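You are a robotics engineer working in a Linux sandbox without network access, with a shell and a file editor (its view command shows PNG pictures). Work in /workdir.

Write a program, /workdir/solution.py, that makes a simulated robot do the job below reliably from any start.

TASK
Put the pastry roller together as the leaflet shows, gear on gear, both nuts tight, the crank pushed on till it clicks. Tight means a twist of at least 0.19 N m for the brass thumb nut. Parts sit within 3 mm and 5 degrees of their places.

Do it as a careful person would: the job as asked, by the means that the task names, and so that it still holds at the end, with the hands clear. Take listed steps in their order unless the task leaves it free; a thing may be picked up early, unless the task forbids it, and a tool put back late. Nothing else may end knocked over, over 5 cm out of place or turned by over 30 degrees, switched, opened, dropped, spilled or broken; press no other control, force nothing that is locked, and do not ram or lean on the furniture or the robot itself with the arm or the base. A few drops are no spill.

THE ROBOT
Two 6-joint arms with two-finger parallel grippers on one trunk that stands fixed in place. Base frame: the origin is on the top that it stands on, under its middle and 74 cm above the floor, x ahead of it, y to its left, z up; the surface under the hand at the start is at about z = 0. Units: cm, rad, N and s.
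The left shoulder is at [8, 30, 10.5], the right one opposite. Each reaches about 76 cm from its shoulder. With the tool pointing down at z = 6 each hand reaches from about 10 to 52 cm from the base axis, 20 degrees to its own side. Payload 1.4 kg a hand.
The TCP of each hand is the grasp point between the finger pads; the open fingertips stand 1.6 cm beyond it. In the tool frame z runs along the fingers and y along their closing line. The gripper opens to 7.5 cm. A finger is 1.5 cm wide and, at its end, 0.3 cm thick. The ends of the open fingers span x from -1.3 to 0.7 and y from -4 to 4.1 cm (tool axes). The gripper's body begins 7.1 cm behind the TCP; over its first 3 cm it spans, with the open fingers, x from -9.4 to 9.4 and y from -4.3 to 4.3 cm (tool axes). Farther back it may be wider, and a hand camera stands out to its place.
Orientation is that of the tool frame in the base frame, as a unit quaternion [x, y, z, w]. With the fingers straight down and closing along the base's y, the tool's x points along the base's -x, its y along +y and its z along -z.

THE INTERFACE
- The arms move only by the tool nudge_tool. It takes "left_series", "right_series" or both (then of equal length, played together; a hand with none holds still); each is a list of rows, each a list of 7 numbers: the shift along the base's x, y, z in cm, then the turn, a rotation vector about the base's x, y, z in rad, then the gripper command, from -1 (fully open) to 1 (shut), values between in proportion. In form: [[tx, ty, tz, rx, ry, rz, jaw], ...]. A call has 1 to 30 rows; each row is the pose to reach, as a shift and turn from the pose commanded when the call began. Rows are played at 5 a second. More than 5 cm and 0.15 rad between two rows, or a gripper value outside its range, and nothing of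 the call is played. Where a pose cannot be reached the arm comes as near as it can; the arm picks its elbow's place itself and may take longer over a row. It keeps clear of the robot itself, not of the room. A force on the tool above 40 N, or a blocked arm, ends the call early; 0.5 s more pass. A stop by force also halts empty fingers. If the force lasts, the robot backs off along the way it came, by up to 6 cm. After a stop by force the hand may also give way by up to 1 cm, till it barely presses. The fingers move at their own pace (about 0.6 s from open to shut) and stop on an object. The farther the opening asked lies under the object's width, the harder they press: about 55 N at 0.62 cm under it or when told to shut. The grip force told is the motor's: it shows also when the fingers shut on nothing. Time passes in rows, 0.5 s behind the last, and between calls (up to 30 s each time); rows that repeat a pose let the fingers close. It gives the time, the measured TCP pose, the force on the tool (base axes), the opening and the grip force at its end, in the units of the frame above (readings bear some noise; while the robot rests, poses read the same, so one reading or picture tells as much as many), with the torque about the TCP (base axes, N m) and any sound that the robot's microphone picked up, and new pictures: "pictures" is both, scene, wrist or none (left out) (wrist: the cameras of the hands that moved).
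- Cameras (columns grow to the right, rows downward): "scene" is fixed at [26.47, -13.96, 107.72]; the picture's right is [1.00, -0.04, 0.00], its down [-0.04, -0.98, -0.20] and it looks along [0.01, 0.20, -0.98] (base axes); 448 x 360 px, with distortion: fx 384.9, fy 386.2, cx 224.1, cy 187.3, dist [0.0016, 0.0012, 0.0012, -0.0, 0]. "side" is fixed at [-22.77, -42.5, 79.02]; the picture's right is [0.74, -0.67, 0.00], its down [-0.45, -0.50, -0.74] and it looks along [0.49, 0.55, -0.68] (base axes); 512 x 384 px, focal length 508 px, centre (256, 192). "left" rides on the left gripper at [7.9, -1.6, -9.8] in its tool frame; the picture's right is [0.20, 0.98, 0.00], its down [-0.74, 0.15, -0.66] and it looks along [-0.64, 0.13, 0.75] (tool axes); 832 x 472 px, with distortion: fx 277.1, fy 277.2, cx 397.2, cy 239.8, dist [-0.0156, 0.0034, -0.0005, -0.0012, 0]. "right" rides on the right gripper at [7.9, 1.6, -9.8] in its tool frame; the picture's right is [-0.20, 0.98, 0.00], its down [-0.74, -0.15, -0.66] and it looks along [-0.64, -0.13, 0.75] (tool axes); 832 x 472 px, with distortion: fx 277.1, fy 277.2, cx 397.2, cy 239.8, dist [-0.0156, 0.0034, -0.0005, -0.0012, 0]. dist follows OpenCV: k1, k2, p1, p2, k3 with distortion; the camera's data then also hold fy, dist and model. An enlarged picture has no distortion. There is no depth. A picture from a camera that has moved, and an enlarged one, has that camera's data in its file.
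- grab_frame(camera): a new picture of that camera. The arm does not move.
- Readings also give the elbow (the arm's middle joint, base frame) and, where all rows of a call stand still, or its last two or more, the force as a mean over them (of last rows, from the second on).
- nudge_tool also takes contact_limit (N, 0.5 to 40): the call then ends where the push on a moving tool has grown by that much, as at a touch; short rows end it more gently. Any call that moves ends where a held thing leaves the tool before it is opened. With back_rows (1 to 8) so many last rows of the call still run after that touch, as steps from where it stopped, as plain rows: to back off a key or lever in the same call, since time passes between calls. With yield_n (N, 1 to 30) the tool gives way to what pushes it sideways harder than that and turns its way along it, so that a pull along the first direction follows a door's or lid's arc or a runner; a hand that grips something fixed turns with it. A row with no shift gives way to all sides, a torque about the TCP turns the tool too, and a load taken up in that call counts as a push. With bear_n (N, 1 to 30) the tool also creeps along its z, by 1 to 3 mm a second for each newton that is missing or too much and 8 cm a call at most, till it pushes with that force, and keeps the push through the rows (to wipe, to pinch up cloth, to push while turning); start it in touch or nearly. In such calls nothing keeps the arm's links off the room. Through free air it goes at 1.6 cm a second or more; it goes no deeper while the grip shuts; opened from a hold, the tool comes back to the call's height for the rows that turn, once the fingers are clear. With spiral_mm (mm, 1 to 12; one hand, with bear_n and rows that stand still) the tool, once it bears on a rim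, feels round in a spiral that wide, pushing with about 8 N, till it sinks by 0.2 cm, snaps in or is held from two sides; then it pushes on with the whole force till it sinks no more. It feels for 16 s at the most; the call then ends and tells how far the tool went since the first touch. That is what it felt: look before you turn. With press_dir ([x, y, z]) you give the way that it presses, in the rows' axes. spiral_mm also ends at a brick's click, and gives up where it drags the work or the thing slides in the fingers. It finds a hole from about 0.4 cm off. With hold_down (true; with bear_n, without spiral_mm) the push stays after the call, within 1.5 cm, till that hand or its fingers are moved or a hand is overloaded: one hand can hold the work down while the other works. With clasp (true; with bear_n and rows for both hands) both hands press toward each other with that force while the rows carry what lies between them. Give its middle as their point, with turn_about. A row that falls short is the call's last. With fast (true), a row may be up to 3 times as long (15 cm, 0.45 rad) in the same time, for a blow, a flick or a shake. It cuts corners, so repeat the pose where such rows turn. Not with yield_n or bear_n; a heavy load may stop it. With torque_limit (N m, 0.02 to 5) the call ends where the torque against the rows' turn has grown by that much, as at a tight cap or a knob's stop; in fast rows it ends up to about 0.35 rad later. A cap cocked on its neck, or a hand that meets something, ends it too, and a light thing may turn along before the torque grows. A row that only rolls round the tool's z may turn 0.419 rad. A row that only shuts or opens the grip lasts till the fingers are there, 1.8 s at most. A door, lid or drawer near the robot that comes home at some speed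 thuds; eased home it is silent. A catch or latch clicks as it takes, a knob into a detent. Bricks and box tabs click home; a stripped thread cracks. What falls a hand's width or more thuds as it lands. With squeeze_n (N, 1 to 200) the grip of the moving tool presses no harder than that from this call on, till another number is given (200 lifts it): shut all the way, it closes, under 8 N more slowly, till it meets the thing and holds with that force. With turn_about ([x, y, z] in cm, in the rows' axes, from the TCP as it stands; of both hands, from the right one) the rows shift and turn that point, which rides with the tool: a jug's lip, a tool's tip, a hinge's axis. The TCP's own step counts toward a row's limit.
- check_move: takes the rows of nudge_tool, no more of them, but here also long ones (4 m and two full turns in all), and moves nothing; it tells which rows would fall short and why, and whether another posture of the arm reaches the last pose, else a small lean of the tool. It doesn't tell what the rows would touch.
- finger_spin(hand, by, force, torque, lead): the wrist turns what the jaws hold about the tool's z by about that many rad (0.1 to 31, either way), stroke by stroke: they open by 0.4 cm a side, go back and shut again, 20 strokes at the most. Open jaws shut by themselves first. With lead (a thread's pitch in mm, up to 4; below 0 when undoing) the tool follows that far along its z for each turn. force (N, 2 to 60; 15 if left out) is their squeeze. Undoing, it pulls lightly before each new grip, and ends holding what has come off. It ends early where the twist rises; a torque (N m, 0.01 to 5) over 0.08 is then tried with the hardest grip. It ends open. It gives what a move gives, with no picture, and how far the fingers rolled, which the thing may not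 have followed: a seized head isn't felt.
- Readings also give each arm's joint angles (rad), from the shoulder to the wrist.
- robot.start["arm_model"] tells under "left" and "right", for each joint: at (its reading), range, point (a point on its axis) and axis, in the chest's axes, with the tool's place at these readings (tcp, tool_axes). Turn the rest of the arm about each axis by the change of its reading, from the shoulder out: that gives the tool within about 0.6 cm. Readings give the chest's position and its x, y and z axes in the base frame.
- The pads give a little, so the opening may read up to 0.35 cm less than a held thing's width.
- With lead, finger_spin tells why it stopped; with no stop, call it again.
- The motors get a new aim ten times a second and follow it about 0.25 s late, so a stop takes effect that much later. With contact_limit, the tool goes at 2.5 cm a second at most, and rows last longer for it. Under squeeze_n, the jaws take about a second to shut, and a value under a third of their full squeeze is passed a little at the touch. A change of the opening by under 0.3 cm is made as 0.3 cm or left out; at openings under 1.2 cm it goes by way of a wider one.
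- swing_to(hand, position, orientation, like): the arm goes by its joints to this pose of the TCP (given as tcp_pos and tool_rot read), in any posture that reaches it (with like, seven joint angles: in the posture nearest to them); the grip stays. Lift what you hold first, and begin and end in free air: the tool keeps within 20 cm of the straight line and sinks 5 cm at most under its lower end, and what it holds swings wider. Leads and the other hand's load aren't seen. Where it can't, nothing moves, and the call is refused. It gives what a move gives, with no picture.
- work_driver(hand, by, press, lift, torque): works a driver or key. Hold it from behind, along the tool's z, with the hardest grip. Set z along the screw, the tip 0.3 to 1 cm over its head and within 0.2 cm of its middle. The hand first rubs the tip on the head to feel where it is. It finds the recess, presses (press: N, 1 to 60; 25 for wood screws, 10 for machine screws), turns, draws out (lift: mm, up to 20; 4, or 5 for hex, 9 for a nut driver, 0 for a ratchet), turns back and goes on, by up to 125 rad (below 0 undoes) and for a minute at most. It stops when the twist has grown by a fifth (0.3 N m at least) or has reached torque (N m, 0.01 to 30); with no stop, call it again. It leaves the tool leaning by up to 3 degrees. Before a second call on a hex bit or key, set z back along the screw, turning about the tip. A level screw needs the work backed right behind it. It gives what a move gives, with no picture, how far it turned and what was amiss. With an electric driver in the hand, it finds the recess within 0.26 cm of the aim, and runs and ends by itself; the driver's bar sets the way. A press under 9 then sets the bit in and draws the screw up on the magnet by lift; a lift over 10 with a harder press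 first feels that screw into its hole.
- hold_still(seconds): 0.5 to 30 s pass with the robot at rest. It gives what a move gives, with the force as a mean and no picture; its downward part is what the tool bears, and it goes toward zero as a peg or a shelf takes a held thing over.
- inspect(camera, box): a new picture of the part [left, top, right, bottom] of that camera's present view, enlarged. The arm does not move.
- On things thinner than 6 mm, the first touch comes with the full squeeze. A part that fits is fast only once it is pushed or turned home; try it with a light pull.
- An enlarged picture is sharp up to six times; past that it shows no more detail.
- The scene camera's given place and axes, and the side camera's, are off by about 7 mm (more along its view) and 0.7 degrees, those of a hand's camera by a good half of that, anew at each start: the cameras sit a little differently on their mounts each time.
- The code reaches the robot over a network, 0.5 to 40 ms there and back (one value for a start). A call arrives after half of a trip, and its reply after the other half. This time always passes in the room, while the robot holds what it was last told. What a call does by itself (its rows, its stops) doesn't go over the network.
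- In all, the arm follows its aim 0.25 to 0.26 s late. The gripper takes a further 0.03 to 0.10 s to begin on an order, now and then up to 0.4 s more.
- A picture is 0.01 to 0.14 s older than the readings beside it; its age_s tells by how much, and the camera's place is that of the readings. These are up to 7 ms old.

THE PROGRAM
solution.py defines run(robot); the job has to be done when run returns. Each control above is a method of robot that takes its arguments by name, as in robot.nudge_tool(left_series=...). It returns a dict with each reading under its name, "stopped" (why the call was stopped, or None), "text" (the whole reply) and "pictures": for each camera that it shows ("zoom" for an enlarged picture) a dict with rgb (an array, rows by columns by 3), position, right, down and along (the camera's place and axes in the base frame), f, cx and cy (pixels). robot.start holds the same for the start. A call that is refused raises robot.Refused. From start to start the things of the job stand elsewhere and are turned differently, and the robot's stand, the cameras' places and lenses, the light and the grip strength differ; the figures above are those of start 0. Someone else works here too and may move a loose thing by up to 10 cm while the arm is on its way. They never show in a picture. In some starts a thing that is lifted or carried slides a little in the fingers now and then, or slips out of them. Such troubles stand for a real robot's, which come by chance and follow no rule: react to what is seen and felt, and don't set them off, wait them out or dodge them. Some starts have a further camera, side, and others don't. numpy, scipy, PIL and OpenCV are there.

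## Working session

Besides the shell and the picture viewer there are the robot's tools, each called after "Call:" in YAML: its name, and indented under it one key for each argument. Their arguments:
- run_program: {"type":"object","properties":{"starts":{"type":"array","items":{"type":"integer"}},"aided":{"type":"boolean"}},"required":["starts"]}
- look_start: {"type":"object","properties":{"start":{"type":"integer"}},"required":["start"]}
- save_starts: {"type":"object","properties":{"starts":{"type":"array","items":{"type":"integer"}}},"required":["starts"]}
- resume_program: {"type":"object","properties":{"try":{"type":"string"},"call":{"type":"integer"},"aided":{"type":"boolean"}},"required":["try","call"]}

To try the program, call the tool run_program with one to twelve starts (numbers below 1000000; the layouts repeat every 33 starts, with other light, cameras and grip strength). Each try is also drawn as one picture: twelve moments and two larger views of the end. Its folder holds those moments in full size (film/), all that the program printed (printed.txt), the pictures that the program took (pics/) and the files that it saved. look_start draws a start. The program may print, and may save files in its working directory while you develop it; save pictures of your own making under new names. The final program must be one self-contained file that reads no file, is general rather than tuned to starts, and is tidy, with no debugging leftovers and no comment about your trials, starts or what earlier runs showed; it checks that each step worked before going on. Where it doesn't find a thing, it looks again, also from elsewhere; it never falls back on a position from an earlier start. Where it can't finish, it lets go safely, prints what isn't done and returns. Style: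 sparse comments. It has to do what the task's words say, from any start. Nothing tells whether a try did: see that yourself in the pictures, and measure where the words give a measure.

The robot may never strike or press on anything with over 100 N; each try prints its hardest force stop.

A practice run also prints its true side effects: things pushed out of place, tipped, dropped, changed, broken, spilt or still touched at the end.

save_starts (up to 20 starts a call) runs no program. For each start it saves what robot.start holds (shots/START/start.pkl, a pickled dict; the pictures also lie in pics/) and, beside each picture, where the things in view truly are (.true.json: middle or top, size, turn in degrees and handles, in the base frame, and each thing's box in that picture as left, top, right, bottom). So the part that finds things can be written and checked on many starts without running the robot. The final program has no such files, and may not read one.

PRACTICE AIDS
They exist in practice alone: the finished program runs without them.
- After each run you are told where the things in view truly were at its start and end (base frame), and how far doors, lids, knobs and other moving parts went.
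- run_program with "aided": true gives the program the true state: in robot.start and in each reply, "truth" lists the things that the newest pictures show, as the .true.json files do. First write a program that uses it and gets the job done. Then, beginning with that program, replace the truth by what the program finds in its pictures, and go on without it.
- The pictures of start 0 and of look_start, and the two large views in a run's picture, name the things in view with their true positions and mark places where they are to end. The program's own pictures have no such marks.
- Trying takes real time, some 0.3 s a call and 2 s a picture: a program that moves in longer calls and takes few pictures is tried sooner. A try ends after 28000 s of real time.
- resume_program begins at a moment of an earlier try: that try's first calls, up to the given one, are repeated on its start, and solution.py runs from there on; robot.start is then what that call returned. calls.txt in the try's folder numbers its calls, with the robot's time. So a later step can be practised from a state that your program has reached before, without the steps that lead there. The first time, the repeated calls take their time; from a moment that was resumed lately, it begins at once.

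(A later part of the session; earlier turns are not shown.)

```bash
cd /workdir && ls && cat build.sh && wc -l src/*.py && cat src/6_cell.py
```

```text
__pycache__
build.sh
ex.py
kin.py
m_cal.py
m_cal2.py
m_frame.py
m_frame2.py
m_kp.py
m_parts.py
m_step.py
mont.py
pics
runs
shots
solution.py
src
start0
tmp
vis0.py
#!/bin/sh
cd /workdir
if [ "$1" = final ]; then python tmp/final.py; else cat src/*.py tmp/dev_base.py ${1:-tmp/dev_run.py} > solution.py; fi
python -m py_compile solution.py
   175 src/1_geometry.py
   163 src/2_model.py
   238 src/3_shapes.py
   315 src/4_vision.py
   310 src/5_arm.py
   328 src/6_cell.py
   128 src/7_frame.py
   420 src/8_parts.py
   168 src/9_fasten.py
  2245 total


# ---------------------------------------------------------------- the cell

TABLE = (8, 52), (-70, 66)
TRAYS = {'narrow tray': [name for name in ('pressure block', 'cap', 'spacer', 'bearing', 'nut') for _ in range(2)],
         'wide tray': ['short roller', 'short roller', 'crank', 'feed table']}


def on_table(region):
    return np.clip(region, *np.array(TABLE).T[..., None])


def levelled(T, z=FEET):
    return flat(*T[:2, 3], heading(T), z)


def askew(T):
    return norm(T[2, :2]) > 2 * DEG


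class Cell:
    """The arms and what is known of the things on the table."""

    def __init__(self, robot):
        self.robot = robot
        self.arms = [Arm(self, 'left'), Arm(self, 'right')]
        self.frame, self.trays, self.parts, self.fixtures = None, [], [], []
        self.mounted, self.assembly, self.pegs, self.sounds = [], FRAME, [], ''
        self.caution = 1.0  # scales the margins of a grip; less once no good grip was found

    @property
    def spare(self):
        """How much wider than a loose part the fingers open."""
        return 0.7 + 0.8 * self.caution

    def call(self, name, **arguments):
        try:
            reply = getattr(self.robot, name)(**arguments)
        except self.robot.Refused as refusal:
            raise Failed(f'the robot refused: {refusal}') from refusal
        self.sounds += str(reply.get('heard', ''))
        if 'left_tcp_pos' in reply:
            for arm in self.arms:
                arm.take(reply)
        return reply

    def other(self, arm):
        return self.arms[arm is self.arms[0]]

    def things(self, ignore=()):
        """The model and pose of all that stands on the table."""
        ignore = [None, *ignore] + [arm.held for arm in self.arms] + [part for part in self.parts if part.lost]
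        return [(model, np.eye(4)) for model in self.fixtures] + [
            (thing.model, thing.pose) for thing in [self.frame] + self.trays + self.parts if thing not in ignore]

    def floor(self, spots):
        """The height of what lies under spots: the table, a tray or the frame's base."""
        tops = [(tray, TRAY_FLOOR) for tray in self.trays] + [(self.frame, FEET + 1.2)]
        return np.max([thing.covers(spots, 0) * top for thing, top in tops], 0)

    # Calibration: joint offsets, the arms' stands and the cameras' mounts, from the fingers and the frame

    def sight_fingers(self, arm):
        tips = np.array([(0, side * y, z) for side in (-1, 1) for y, z in ((4, 1.6), (5, -3))])
        picture, model = arm.look(apply(arm.tool, tips), 1.2), fingers_model(round(arm.opening, 1))
        picture.camera, picture.hand = arm.given_mount, []
        spread = spread_of(0.4, 0.4 * DEG, arm.mount[:3, 3])
        T = capture([picture], model, np.eye(4), spread, 0.3)
        T, told, found = fit([picture], model, T, spread, 0.15, np.eye(4))
        if found > 0.5:
            arm.finger_sighting = inv(arm.given_mount) @ T, weight_of(told, 0.04, 0.3 * DEG)
            arm.width = 0.0

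    def sight_frame(self, picture):
        """Looks for the frame in one picture whose camera may be some degrees off."""
        picture.arm.update(picture)
        known = picture.arm.sightings
        region = np.add.outer(self.frame.pose[:2, 3], (-6, 6)) if known else TABLE
        results = [(0, None, None)]
        for T in ([self.frame.pose] if known else []) + search([picture], KINDS['frame'], region, 4, lambda _: FEET):
            spread = spread_of(0.4, 2.5 * DEG, (inv(T) @ picture.camera)[:3, 3]) + spread_of(0.5, 1.5 * DEG)
            T = capture([picture], FRAME, T, spread, 0.7, 400)
            for reach in (0.7, 0.3):
                T, told, found = fit([picture], FRAME, T, 16 * spread, reach)
            results.append((found * min(1, evidence(picture, FRAME, T[None], 0.2)[2, 0] / 0.6), T, told))
            if known and results[-1][0] > 0.5:
                break
        picture.cache.clear()
        found, T, told = max(results, key=lambda result: result[0])
        if found > 0.45:
            picture.arm.sightings.append((picture.q, inv(picture.camera) @ T, weight_of(told, 0.04, 0.12 * DEG)))
            self.frame = self.frame or Thing(KINDS['frame'], T)
            self.calibrate()

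    def calibrate(self):
        def misses(x):
            rows = []
            for arm, errors in zip(self.arms, x[:36].reshape(2, 18)):
                arm.calibrate(errors)
                rows.append((errors - ERROR_MEANS) / ERROR_SIZES)
                rows.append(((forward(arm.stand, home + arm.offset) - arm.base @ HOME)[:3, 3] + arm.bias) / 0.12)
                if arm.finger_sighting:
                    rows.append(arm.finger_sighting[1] @ twist(inv(arm.mount @ arm.finger_sighting[0])))
                if arm.sightings:
                    q, seen, weights = map(np.array, zip(*arm.sightings))
                    off = twist(inv(arm.pose_at(q) @ arm.mount @ seen) @ flat(*x[36:], FEET))
                    rows.append(np.einsum('nij,nj->ni', weights, off).ravel())
            return np.concatenate(rows)

        home = inverse(np.eye(4), HOME)
        home += FLEX * gravity_torque(chain(np.eye(4), home))
        x = np.r_[self.arms[0].errors, self.arms[1].errors, self.frame.pose[:2, 3], heading(self.frame.pose)]
        for loss in ('soft_l1', 'cauchy'):
            x = least_squares(misses, x, loss=loss, f_scale=2, x_scale='jac', max_nfev=25).x
        self.frame.pose = flat(*x[36:], FEET)
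        misses(x)

    # Survey

    def survey(self):
        self.trays, self.parts, self.fixtures = [], [], [TRUNK, UNSEEN]
        for arm in self.arms:
            arm.line(shift(0, 0, max(2, 22 - arm.tool[2, 3])) @ arm.tool, 2.5)
        for arm in self.arms:
            arm.park()
        pictures = self.look_over(0.2 if self.arms[0].used else 0)
        if not self.frame:
            raise Failed('the frame was not found')
        for arm in self.arms:
            for _ in range(12):
                if len(arm.sightings) < 6 or not arm.finger_sighting:
                    arm.face(thinned(self.frame.points, 30), 24, 38, 0.4)
                    if not arm.finger_sighting:
                        self.sight_fingers(arm)
                    self.sight_frame(arm.look(self.frame.points if arm.sightings else None, 2))
            arm.park()
            if len(arm.sightings) < 4:
                raise Failed(f'the {arm.side} camera could not make out the frame')
        for picture in pictures:
            picture.arm.update(picture)
        self.find_parts(pictures)
        self.fixtures = [TRUNK, FAR_SIDE]
        self.tell_rollers_apart()

    def look_over(self, variety):
        pictures = []
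        for arm in self.arms:
            for y in (48, 26, 6):
                spots = grid((18, 50), (y - 18, y + 19), 6) * [1, arm.sign]
                arm.face(np.c_[spots, np.ones(len(spots))], 34, 48, variety)
                if not arm.finger_sighting:
                    self.sight_fingers(arm)
                    arm.play(arm.goal, settle=True)
                pictures.append(arm.look())
            arm.park()
        for picture in pictures[::-1]:
            self.sight_frame(picture)
        return pictures

    def nearer(self, point):
        return min(self.arms, key=lambda arm: norm(arm.stand[:2, 3] - point[:2]))

    def view(self, region, count, near=30):
        """Pictures of a region of the table from fresh viewpoints."""
        spots = grid(*region, near / 6)
        points = np.vstack([np.c_[spots, np.full(len(spots), z)] for z in (0, 5)])
        arm, pictures = self.nearer(region.mean(1)), []
        self.other(arm).park()
        for _ in range(count):
            arm.face(points, near, 1.5 * near, 0.08)
            pictures.append(arm.look(points, near / 10))
        return pictures

    def find_tray(self, pictures, name):
        """The tray best borne out by its looks and by the first of its contents; or None."""
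        known, telling = [self.frame] + self.trays, KINDS[TRAYS[name][0]]
        trays = locate(pictures, KINDS[name], ((22, 44), TABLE[1]), 5, lambda _: 0, known, blur=0.5)
        if not trays:
            return None
        region = around(np.vstack([tray.points for tray in trays]), 0)
        parts = locate(pictures, telling, region, 4, lambda _: TRAY_FLOOR, known, blur=0.5)
        say('trays', [(t.centre[:2], round(t.score, 2)) for t in trays + parts])
        return likeliest(pictures, [tray for tray in trays if parts and tray.covers(parts[0].centre)] or trays)

    def find_parts(self, overviews):
        for name, contents in TRAYS.items():
            tray = self.find_tray(overviews, name)
            region = around(tray.points, 0) if tray else np.array(TABLE)
            pictures, wanted = self.view(region, 2), list(contents)
            say('tray', tray and (tray.centre, round(tray.score, 2)))
            if tray:
                spread = lying(tray.pose, 0.7, 2 * DEG, 0.1)
                tray.pose = levelled(fit(pictures, tray.model, tray.pose, spread, 0.7)[0], 0)
                self.trays.append(tray)
            for margin, least in ((0, 1), (1, 0.95), (2, 0.9), (4, LIKELY), (12, LIKELY), (40, LIKELY)):
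                region = on_table(region + [-margin, margin])
                if margin:
                    pictures = self.view(region, 2) + (overviews if margin > 10 else [])
                for kind in map(KINDS.get, list(wanted)):
                    part = self.find(kind, pictures, region + [-2, 2], [kind.rests], [self.frame])
                    if part and part.score > least:
                        self.parts.append(part)
                        wanted.remove(kind.name)
                if not wanted:
                    break
            else:
                raise Failed(f'not found: {", ".join(wanted)}')

    def tell_rollers_apart(self):
        rollers, signs = [part for part in self.parts if part.kind.name == 'short roller'], np.zeros(2)
        ends = around(np.vstack([apply(part.pose, AXLE_END.points) for part in rollers]), 3)
        for _ in range(3):
            for picture, (i, part) in itertools.product(self.view(ends, 2, 20), enumerate(rollers)):
                T = fit([picture], part.model, part.pose, lying(part.pose, 0.3, DEG), 0.4)[0]
                signs[i] += fit([picture], AXLE_END, T, spread_of(0.04, 0.1 * DEG), 0.08)[2]
            say('rollers', signs)
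            if np.ptp(signs) > 0.5:
                break
        longer, self.pegs = rollers[signs.argmax()], [(PEGS, part.pose) for part in rollers]
        longer.kind, longer.model = KINDS['long roller'], LONG_ROLLER

    def find(self, kind, pictures, region, groups, taken, **options):
        """The likeliest part of a kind that is not known yet, lying in one of the groups of rests; or None."""
        taken = taken + [part for part in self.parts if not part.lost]
        most = max(3, int(3 + 2 * kind.model.radius) // len(groups))
        things = [thing for rests in groups
                  for thing in locate(pictures, kind, region, most, self.floor, taken, rests, **options)]
        say('found', kind.name, [(t.centre, t.pose[2, :3].round(1), round(float(t.score), 2)) for t in sorted(things, key=lambda t: -t.score)[:1 + 4 * (len(groups) > 1)]])
        return likeliest(pictures, things)

    def confirm(self, part, pictures):
        """Whether a loose part lies about where it was; if so, its pose is refined."""
        for picture in pictures:
            picture.blockers = self.things([part])
            picture.explain([other for other in self.parts if other is not part and not other.lost])
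        spread = lying(part.pose, 0.4, 0.5 / part.model.radius, 0.15, 0.4 * DEG)
        starts = [capture(pictures, part.model, part.pose, spread, blur, 400, 400) for blur in (0.3, 0.12)]
        T, found = best_fit(pictures, part.model, starts, spread, 0.17, part.pose)
        score = merit(pictures, part.model, T[None], 0.25)[0]
        say('confirm', part.kind.name, round(found, 2), round(score, 2), twist(inv(part.pose) @ T))
        for picture in pictures:
            picture.blockers = []
        part.lost = found < 0.22 or found + score < LIKELY
        part.pose = part.pose if part.lost else T
        return not part.lost

    def make_out(self, part, pictures, region):
        """Looks for a lost part in pictures, then from close by to tell how it lies."""
        kind = part.kind
        groups, taken = [kind.rests] + [[T] for T in kind.falls], [self.frame] * (kind.colour == 'green')
        if thing := self.find(kind, pictures, region, groups, taken):
            part.pose, part.lost, region = thing.pose, False, around(thing.points, 1)
            pictures = self.view(region, 2, 11 + 2 * kind.model.radius ** 0.9)
            part.lost = True
            if thing := self.find(kind, pictures, region, groups, taken, blur=0.2, tilt=3 * DEG):
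                part.pose, part.lost = thing.pose, False

    def find_again(self, part):
        """Looks for a lost part round its last place, then farther off; checks its neighbours on the way."""
        last = part.centre[:2]
        tiles = sorted(grid((21, 45), (-55, 56), 22), key=lambda tile: norm(tile - last))
        for centre in [last, last, *tiles]:
            region = on_table(centre[:, None] + [-13, 13])
            pictures = self.view(region, 2)
            for other in self.parts:
                if other.seat is None and not other.lost and norm(other.centre[:2] - centre) < 10:
                    self.confirm(other, pictures)
            self.make_out(part, pictures, region)
            if not part.lost:
                return
        raise Failed(f'the {part.kind.name} was not found again')

    def find_lost(self):
        """Finds the parts that are lost, and sets the height of loose ones by what they lie on."""
        for part in 6 * self.parts:
            if part.lost:
                self.find_again(part)
        for part in self.parts:
            rise = self.floor(part.centre) - part.points[:, 2].min()
            if part.seat is None and rise > -0.9:
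                part.pose = shift(0, 0, rise) @ part.pose

    def place_frame(self, T):
        self.frame.pose = T
        for part in self.mounted:
            part.pose = T @ part.seat

    def join(self, part, seat):
        """Notes where in the frame a part sits; None if it is loose."""
        part.seat, self.assembly = seat, Model(0.2).add(FRAME, np.eye(4))
        self.mounted = [part for part in self.parts if part.seat is not None]
        for part in self.mounted:
            self.assembly.add(part.model, part.seat, part.model is not CAP)
        self.assembly.gathered()
        self.place_frame(self.frame.pose)

    def fit_frame(self, pictures, prior, spread, reach, blockers=()):
        """The frame's pose by all that is mounted, and the share of edges found."""
        for picture in pictures:
            picture.blockers = self.things([self.frame, *self.mounted]) + [(part.model, part.pose) for part in blockers]
            picture.explain(blockers)
        starts = [self.frame.pose]
        if reach > 0.2:
            starts.append(capture(pictures, self.assembly, prior, spread, reach, 300, 600))
        T, found = best_fit(pictures, self.assembly, starts, spread, reach, prior)
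        say('see_frame', [round(found, 2)], twist(inv(self.frame.pose) @ T) * [1, 1, 1, 57, 57, 57])
        return T, found

    def see_frame(self, pictures):
        """Whether the frame stands about where it was; if so, its pose is refined."""
        spread = lying(self.frame.pose, 0.8, 4 * DEG, 0.25, (0.5 if self.mounted else 2) * DEG)
        T, found = self.fit_frame(pictures, self.frame.pose, spread, 0.55)
        if found > 0.3:
            self.place_frame(T if askew(T) else levelled(T))
        return found > 0.3

    def find_frame(self):
        last = self.frame.pose
        for margin in (0, 8, 14):
            region = around(apply(last, FRAME.points), margin)
            pictures = self.view(region, 2 if margin else 1)
            others = locate(pictures, KINDS['frame'], region, 3, lambda _: FEET) if margin else []
            for T in [thing.pose for thing in others] + [last]:
                self.place_frame(T)
                if self.see_frame(pictures):
                    return
        raise Failed('the frame was not found again')
```

```bash
cd /workdir && cat src/4_vision.py && grep -n "leans" -A22 src/3_shapes.py
```

```text
# ------------------------------------------------------------------ vision

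LIKELY = 0.85  # the least score of a thing that is there
COLOURS = {
    'green': lambda r, g, b: (g - r - 0.12) / 0.12,
    'red': lambda r, g, b: (r - g - 0.3) / 0.15,
    'brass': lambda r, g, b: np.maximum((g - b - 0.26) / 0.15, np.minimum((g - 5.3) / 0.15, 0.7)),
    'wood': lambda r, g, b: (r - b - 0.22) / 0.12,
    'black': lambda r, g, b: (4.65 - np.maximum(r, g)) / 0.25,
    'grey': lambda r, g, b: np.minimum((0.11 + b - (r + g) / 2) / 0.13, (0.22 - np.abs(r - g)) / 0.1) * (g > 4.3),
    'steel': lambda r, g, b: np.minimum((0.24 - np.abs(r - b)) / 0.1, (0.22 - np.abs(r - g)) / 0.1),
}


class Picture:
    """An undistorted picture with its camera. hand and blockers: (model, pose) pairs that hide things."""

    def __init__(self, data, camera=None, hand=(), white=(1, 1, 1)):
        self.rgb = (data['rgb'] * (np.mean(white) / np.array(white))).astype(np.float32)
        self.f = np.array([data['f'], data.get('fy', data['f'])])
        self.c = np.array([data['cx'], data['cy']])
        if data.get('dist') is not None:
            K = np.array([[self.f[0], 0, self.c[0] - 0.5], [0, self.f[1], self.c[1] - 0.5], Z])
            maps = cv2.initUndistortRectifyMap(K, np.array(data['dist'], float), None, K,
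                                               self.rgb.shape[1::-1], cv2.CV_32FC1)
            self.rgb = cv2.remap(self.rgb, *maps, cv2.INTER_CUBIC, borderMode=cv2.BORDER_REPLICATE).clip(0)
        if camera is None:
            u, _, v = np.linalg.svd(np.array([data['right'], data['down'], data['along']]).T)
            camera = pose(u @ v, data['position'])
        self.camera, self.hand, self.blockers, self.explained = camera, list(hand), [], []
        self.size = np.array(self.rgb.shape[1::-1])
        self.cache = {}

    def project(self, points):
        """Pixels of points given in the camera's frame."""
        return self.f * points[..., :2] / np.maximum(points[..., 2:], 1) + self.c

    def inside(self, pixels, border=3):
        return np.all((pixels > border) & (pixels < self.size - border), -1)

    def scale(self, point):
        """Pixels per cm at a point."""
        return self.f[0] / max(4, apply(inv(self.camera), point[None])[0, 2])

    def layer(self, kind, level):
        """A map of the picture, shrunk by 2 ** level."""
        if (kind, level) not in self.cache:
            if kind == 'rgb':
                size = np.round(self.size / 2 ** level).astype(int)
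                image = cv2.GaussianBlur(cv2.resize(self.rgb, size, interpolation=cv2.INTER_AREA), (0, 0), 0.7)
            elif kind == 'edges':
                image = np.log(self.layer('rgb', level) + 25)
                slope = cv2.Sobel(image, -1, 1, 0) / 4 + 1j * cv2.Sobel(image, -1, 0, 1) / 4
                doubled = np.sum(slope ** 2, -1)
                doubled /= np.abs(doubled) + 0.08 ** 2
                image = cv2.GaussianBlur(np.dstack([doubled.real, doubled.imag]).astype(np.float32), (0, 0), 0.9)
            elif kind == 'open':
                image = np.ones(self.layer('rgb', level).shape[:2], np.float32)
                for model, T in self.hand + self.explained:
                    for corners in model.corners[:1 if model is PALM else None]:
                        local = apply(inv(self.camera) @ T, corners)
                        if local[:, 2].min() > 1:
                            pixels = (self.project(local) / 2 ** level).astype(np.int32)
                            cv2.fillConvexPoly(image, cv2.convexHull(pixels), 0)
                image = cv2.erode(image, np.ones((5, 5) if self.explained else (3, 3)))
            else:
                image = COLOURS[kind](*np.moveaxis(np.log(self.layer('rgb', level) + 10), -1, 0)).clip(0, 1)
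            self.cache[kind, level] = image
        return self.cache[kind, level]

    def explain(self, things):
        """Keeps what the picture shows of these things from counting as a sign of others."""
        self.explained, self.cache = [(thing.model, thing.pose) for thing in things], {}

    def sample(self, kind, level, pixels):
        image = self.layer(kind, level)
        at = (pixels * (np.array(image.shape[1::-1]) / self.size) - 0.5).astype(np.float32)
        values = [cv2.remap(image, some[None], None, cv2.INTER_LINEAR, borderMode=cv2.BORDER_REPLICATE)[0]
                  for some in batches(at.reshape(-1, 2), 30000)]
        return np.concatenate(values).reshape(pixels.shape[:-1] + image.shape[2:])

    def hidden(self, points):
        """Whether a blocker stands before points of the base frame."""
        hidden, eye = np.zeros(len(points), bool), self.camera[:3, 3]
        for model, T in self.hand + self.blockers:
            own = apply(inv(T), np.vstack([eye, points]))
            rays = own[1:] - own[0]
            along = np.clip(rays @ (model.centre - own[0]) / np.sum(rays ** 2, 1), 0, 1)
            near = ~hidden & (norm(own[0] + along[:, None] * rays - model.centre) < model.radius + 0.2)
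            if near.any():
                hidden[near] = model.hides(own[0], own[1:][near], model.halo)
        return hidden

    def visible(self, model, T):
        """The edge points of a model that can be seen, with their tangents, in its own frame."""
        eye = (inv(T) @ self.camera)[:3, 3]
        points, seen = outline(model.edges, eye, model.contour)
        local = apply(inv(self.camera) @ T, points)
        seen &= self.inside(self.project(local)) & (local[:, 2] > 2)
        seen[seen] = ~model.hides(eye, points[seen], -0.02 - model.bevel)
        seen[seen] = ~self.hidden(apply(T, points[seen]))
        return points[seen], model.edges[seen, 3:6]

    def normals(self, M, points, tangents):
        """Pixels and picture normals of edge points; M takes them to the camera's frame."""
        pixels = self.project(apply(M, points))
        along = unit(self.project(apply(M, points + 0.01 * tangents)) - pixels)
        return pixels, np.stack([-along[..., 1], along[..., 0]], -1)

    def nearest_edges(self, pixels, normals, reach):
        """How far along each normal the likeliest edge lies, in pixels, and how clear it is."""
        level = int(np.clip(np.log2(reach / 3.5), 0, 4))
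        step = 2.0 ** level
        offsets = np.arange(-np.ceil(reach / step) - 2, np.ceil(reach / step) + 2.1, 0.5) * step
        sideways = np.array([-1.5, 0, 1.5])[:, None] * step * (normals[:, None, ::-1] * [1, -1])
        profile = self.sample('rgb', level, (pixels[:, None] + offsets[:, None] * normals[:, None])[:, :, None]
                              + sideways[:, None]).mean(2)
        slope = norm(profile[:, 4:] - profile[:, :-4])
        contrast = (slope / (profile[:, 2:-2].mean(-1) + 25))[:, 1:-1]
        before, here, after, offsets = slope[:, :-2], slope[:, 1:-1], slope[:, 2:], offsets[3:-3]
        merit = ((here >= before) & (here > after)) * np.sqrt(contrast.clip(0, 0.5)) * np.exp(-(offsets / reach) ** 2)
        best = np.arange(len(pixels)), merit.argmax(1)
        fine = (before - after)[best] / np.minimum((before - 2 * here + after)[best], -1e-6)
        clear = np.clip((contrast[best] - 0.04) / 0.15, 0, 1) * (merit[best] > 0)
        return offsets[best[1]] + 0.25 * step * fine, clear


def edge_equations(picture, model, T, reach):
    """Linear equations for a step of the pose that brings its edges onto the picture's."""
    points, tangents = picture.visible(model, T)
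    if len(points) < 8:
        return None
    M = inv(picture.camera) @ T
    pixels, normals = picture.normals(M, points, tangents)
    local = apply(M, points)
    scale = picture.f[0] / np.median(local[:, 2])
    reach = max(2.0, reach * scale)
    misses, clear = picture.nearest_edges(pixels, normals, reach)
    pull = np.c_[normals, -np.sum(normals * local[:, :2], 1) / local[:, 2]] * picture.f[0] / local[:, 2:] @ M[:3, :3]
    noise = np.hypot(max(0.35, reach / 8), 0.008 * scale)
    return np.c_[pull, np.cross(points, pull)] / noise, misses / noise, clear * min(1, 40 / len(points))


def fit(pictures, model, T, spread, reach, prior=None):
    """Pulls a model onto the edges of pictures. spread is the covariance about the prior pose.

    Returns the pose, what the pictures told of it (an information matrix) and the share of edges found."""
    prior, belief = T if prior is None else prior, np.linalg.inv(spread)
    finest = 2 / max(p.scale(apply(T, model.centre[None])[0]) for p in pictures)
    told, found = np.zeros((6, 6)), 0.0
    for reach in np.geomspace(max(reach, finest), finest, 3 + int(2.2 * np.log2(max(1, reach / finest)))):
        rows = [e for e in (edge_equations(p, model, T, reach) for p in pictures) if e]
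        if not rows:
            return T, told * 0, 0.0
        J, misses, clear = map(np.concatenate, zip(*rows))
        off, step = twist(inv(prior) @ T), np.zeros(6)
        for width in (6, 4, 3, 2, 2, 2):
            weights = clear / (1 + ((misses - J @ step) / width) ** 2) ** 2
            told = J.T * weights @ J
            step = np.linalg.solve(told + belief, J.T * weights @ misses - belief @ off)
        T = T @ untwist(step)
        found = weights.sum() / sum(min(40, len(r[1])) for r in rows)
    return T, told, found


def best_fit(pictures, model, starts, spread, reach, prior):
    """The pose and the share of edges found, from the start that leads to the most."""
    return max((fit(pictures, model, T, spread, reach, prior)[::2] for T in starts), key=lambda result: result[1])


def spread_of(shifts, turns, centre=(0, 0, 0), axes=AXES):
    """Covariance of a pose from standard deviations along and about given axes through a centre."""
    A = np.kron(np.eye(2), axes)
    A[:3, 3:] = np.cross(centre, axes.T).T
    return A @ np.diag(np.r_[np.ones(3) * shifts, np.ones(3) * turns] ** 2) @ A.T


def weight_of(told, shifts, turns):
    """Scales a pose's error to units of its noise: that of the fit, and some more."""
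    return np.linalg.cholesky(inv(inv(told + 0.1 * np.eye(6)) + spread_of(shifts, turns))).T


def evidence(picture, model, poses, blur, samples=160):
    """For each pose: how well edges and colours agree, and the share of the model that is in view."""
    edges, open_edges = (thinned(a, samples) for a in model.probes[0])
    skin, colours, open_skin = (thinned(a, samples // 2) for a in model.probes[1])
    seen = inv(picture.camera) @ poses
    centres = apply(seen, model.centre[None])[:, 0]
    near = picture.inside(picture.project(centres), -model.radius * picture.f[0] / norm(centres)[:, None])
    near, results = np.flatnonzero(near & (centres[:, 2] > 3)), np.zeros((3, len(poses)))
    if not len(near):
        return results
    level = int(np.clip(np.log2(blur * picture.f[0] / np.median(centres[near, 2])), 0, 4))
    for picks in batches(near, 50000 // samples):
        M = seen[picks]
        eyes = inv(M)[:, :3, 3]
        direction = ((eyes - model.centre) @ DIRECTIONS.T).argmax(1)
        points, facing = outline(edges, eyes, model.contour)
        facing &= open_edges.T[direction]
        pixels, n = picture.normals(M, points, edges[:, 3:6])
        weights = facing * picture.inside(pixels) * picture.sample('open', 1, pixels)
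        field = picture.sample('edges', level, pixels)
        agree = field[..., 0] * (n[..., 0] ** 2 - n[..., 1] ** 2) + field[..., 1] * 2 * n[..., 0] * n[..., 1]
        edge = np.sum(agree * weights, 1) / np.maximum(weights.sum(1), 0.6 * facing.sum(1) + 1)
        in_view = weights.sum(1) / (facing.sum(1) + 1e-6)
        pixels = picture.project(apply(M, skin[:, :3]))
        facing = open_skin.T[direction] & (colours != '')
        weights, shade = facing * picture.inside(pixels) * picture.sample('open', 1, pixels), 0
        for colour in set(colours) - {''}:
            shade = shade + np.sum((picture.sample(colour, level, pixels) * weights)[:, colours == colour], 1)
        results[:, picks] = edge, shade / np.maximum(weights.sum(1), 0.6 * facing.sum(1) + 1), in_view
    return results


def merit(pictures, model, poses, blur, samples=160):
    edge, shade, in_view = np.moveaxis([evidence(p, model, poses, blur, samples) for p in pictures], 1, 0)
    sharpness = np.array([1 / norm(poses[:, :3, 3] - p.camera[:3, 3]) for p in pictures])
    return np.average(edge + 0.4 * shade, 0, (in_view * sharpness) ** 2 + 1e-12)


def capture(pictures, model, T, spread, blur, tries=600, samples=160):
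    """Random search about a pose, narrowing on what looks best."""
    random, mean, belief = np.random.default_rng(0), np.zeros(6), np.linalg.inv(spread)
    for share in (1, 0.8, 0.6, 0.45, 0.35):
        steps = mean + random.normal(size=(tries, 6)) @ np.linalg.cholesky(spread).T
        steps[0] = mean
        merits = merit(pictures, model, T @ untwist(steps), blur * share, samples)
        best = steps[np.argsort(0.002 * np.sum(steps @ belief * steps, 1) - merits)[:tries // 25]]
        mean, spread = best[0], np.cov(best.T) * 0.7 + spread * 0.08
    return T @ untwist(mean)


def grid(xs, ys, step):
    return np.array(list(itertools.product(np.arange(*xs, step), np.arange(*ys, step))))


def beside(things, model, poses):
    """Those poses of a model that leave room for the things."""
    free = np.ones(len(poses), bool)
    for thing in things:
        close, points = norm(poses[:, :3, 3] - thing.centre) < thing.model.radius + 2 * model.radius, thing.points
        for near in batches(np.flatnonzero(close & free), 2000):
            local = apply(inv(poses[near]), thinned(points, 60))
            free[near] = ~np.all((local > model.low + 0.4) & (local < model.high - 0.4), -1).any(1)
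    return poses[free]


def search(pictures, kind, region, most, floor, taken=(), rests=None):
    """The likeliest distinct poses of a kind of thing in a region, best first. floor gives the height of spots."""
    spots, poses = grid(*region, kind.step), []
    for thing in taken:
        spots = spots[~thing.covers(spots, 0)]
    spots = np.c_[spots, np.zeros(len(spots)) + floor(spots)]
    for rest in kind.rests if rests is None else rests:
        anchor = apply(rest, np.array([kind.anchor]))[0]
        shade, seen = 0, 0.2
        for picture in pictures:
            local = apply(inv(picture.camera), spots + anchor * Z)
            pixels = picture.project(local)[:, None]
            weight = (picture.inside(pixels) * picture.sample('open', 1, pixels))[:, 0] * (local[:, 2] > 3)
            shade, seen = shade + weight * picture.sample(kind.colour, 0, pixels)[:, 0], seen + weight
        picks = [i for i in np.argsort(-shade / seen)[:2000] if shade[i] > 0.15 * seen[i]]
        period = kind.period if abs(rest[2, 2]) > 0.9 else 2 * np.pi
        yaws = np.linspace(0, period, int(period * kind.model.radius / kind.step / 1.3) + 1, endpoint=False)
        poses += [shift(spots[picks]) @ turn(Z, yaw) @ shift(-anchor * [1, 1, 0]) @ rest for yaw in yaws if picks]
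    poses, best = beside(taken, kind.model, np.vstack(poses)) if poses else [], []
    if not len(poses):
        return best
    for samples, blur, keep in ((60, 0.9, 1500), (160, 0.6, 300)):
        poses = poses[np.argsort(-merit(pictures, kind.model, poses, blur * kind.step, samples))[:keep]]
    for T in poses:
        if len(best) < most and all(kind.apart(T, other) > 2.5 * kind.step for other in best):
            best.append(T)
    return best


def lying(T, shifts, yaw, height=0.25, tilt=0.7 * DEG):
    """The covariance of a thing that lies on a level top."""
    return spread_of((shifts, shifts, height), (tilt, tilt, yaw), axes=T[:3, :3].T)


def locate(pictures, kind, region, most, floor, taken=(), rests=None, blur=0.3, tilt=0.3 * DEG):
    """Things of a kind in a region, each with a score, best first."""
    things = []
    for picture in pictures:
        picture.explain([thing for thing in taken if thing.model.radius < 15])
    for start in search(pictures, kind, region, most, floor, taken, rests):
        uneven = np.ptp(floor(apply(start, kind.model.points))) / kind.model.radius / 2
        spread = lying(start, kind.step, 1.5 * kind.step / kind.model.radius, 0.15, tilt + min(uneven, 2 * DEG))
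        T = capture(pictures, kind.model, start, spread, 2 * blur, 200)
        T, _, found = fit(pictures, kind.model, T, spread, blur)
        score = found + merit(pictures, kind.model, T[None], blur, 300)[0]
        if len(beside(taken, kind.model, T[None])):
            things.append(Thing(kind, T, score - 0.3 * max(0, abs(T[2, 3] - start[2, 3]) - 0.5)))
    for picture in pictures:
        picture.cache.clear()
    return sorted(things, key=lambda thing: -thing.score)


def likeliest(pictures, things):
    """The likely thing that accounts for the most edges in the pictures, or None."""
    def worth(thing):
        model, matches = thing.model, 0
        for picture in pictures:
            T, _, found = fit([picture], model, thing.pose, spread_of(0.15, 1.5 * DEG, model.centre), 0.15)
            matches += found * len(picture.visible(model, T)[0])
        return thing.score + 2 * np.log1p(matches)

    return max((thing for thing in things if thing.score > LIKELY), key=worth, default=None)


def around(points, margin):
    return np.c_[points.min(0) - margin, points.max(0) + margin][:2]
99:def grips(yaws, spot, leans=range(-30, 31, 10)):
100-    """Tool poses from above. spot: where the fingertips pinch, toward the camera and up."""
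101-    return np.array([turn(Z, yaw * DEG) @ shift(-spot[0], 0, spot[1]) @ turn(Y, np.pi + lean * DEG) @ shift(0, 0, -1)
102:                     for yaw in yaws for lean in leans])
103-
104-
105-def pinches(point, axis, width, shallow=0.0):
106-    """Tool poses all round a closing axis through a point, each with the width between the fingers."""
107-    angles = np.add.outer(range(0, 360, 90), (-38, -20, 0, 20, 38)).ravel()
108-    first = pose(np.array([np.cross(axis, spokes(axis, 1)[0]), axis, spokes(axis, 1)[0]]).T, point)
109-    tools = first @ turns(Y, angles) @ turns(Z, (0, 180))[:, None] @ shift(0, 0, -1 - shallow)
110-    return [(tool, width) for tool in np.vstack(tools)]
111-
112-
113-def resting(model, poses):
114-    """The poses, each raised or lowered till the model stands on z = 0."""
115-    return shift(-apply(poses, np.vstack(model.corners))[..., 2].min(-1)[..., None] * Z) @ poses
116-
117-
118-class Kind:
119-    """A sort of thing. anchor: a point of a telling colour; period: of its turn about z; rests: how it lies."""
120-
121-    def __init__(self, name, model, colour, anchor, step, period, rests=(0,)):
122-        self.name, self.model, self.colour, self.anchor, self.step = name, model, colour, anchor, step
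123-        self.period, self.rests = period, resting(model, turns(X, rests))
124-        self.falls, self.pinches, self.spans = [], np.empty((0, 4, 4)), []
--
139:    def leans(self):
140-        """Evenly spread ways in which it can lie when propped up by something low."""
141-        ups = unit(np.random.default_rng(0).normal(size=(600, 3)))
142-        poses, kept = resting(self.model, pose(rot(unit(np.cross(ups, Z)) * np.arccos(ups[:, 2:])))), []
143-        heights, mirror = apply(poses, self.model.centre[None])[:, 0, 2], [-1, -1, 1] if self.period <= np.pi else 1
144-        for i in np.flatnonzero(heights < heights.min() + 2.5):
145-            if np.all(np.minimum(norm(ups[kept] - ups[i]), norm(ups[kept] - ups[i] * mirror)) > 0.35):
146-                kept.append(i)
147-        return poses[kept]
148-
149-    def apart(self, A, B):
150-        """About how far the surface moves from one pose to the other, symmetry aside."""
151-        M = inv(A) @ B
152-        swing = abs((heading(M) + self.period / 2) % self.period - self.period / 2) if self.period else 0
153-        return norm(apply(M, self.model.centre[None])[0] - self.model.centre) + self.model.radius * (
154-            swing + norm(M[:3, 2] - Z))
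155-
156-
157-class Thing:
158-    def __init__(self, kind, T, score=0.0):
159-        self.kind, self.model, self.pose, self.score = kind, kind.model, T, score
160-        self.seat, self.lost, self.awkward = None, False, False
161-
```

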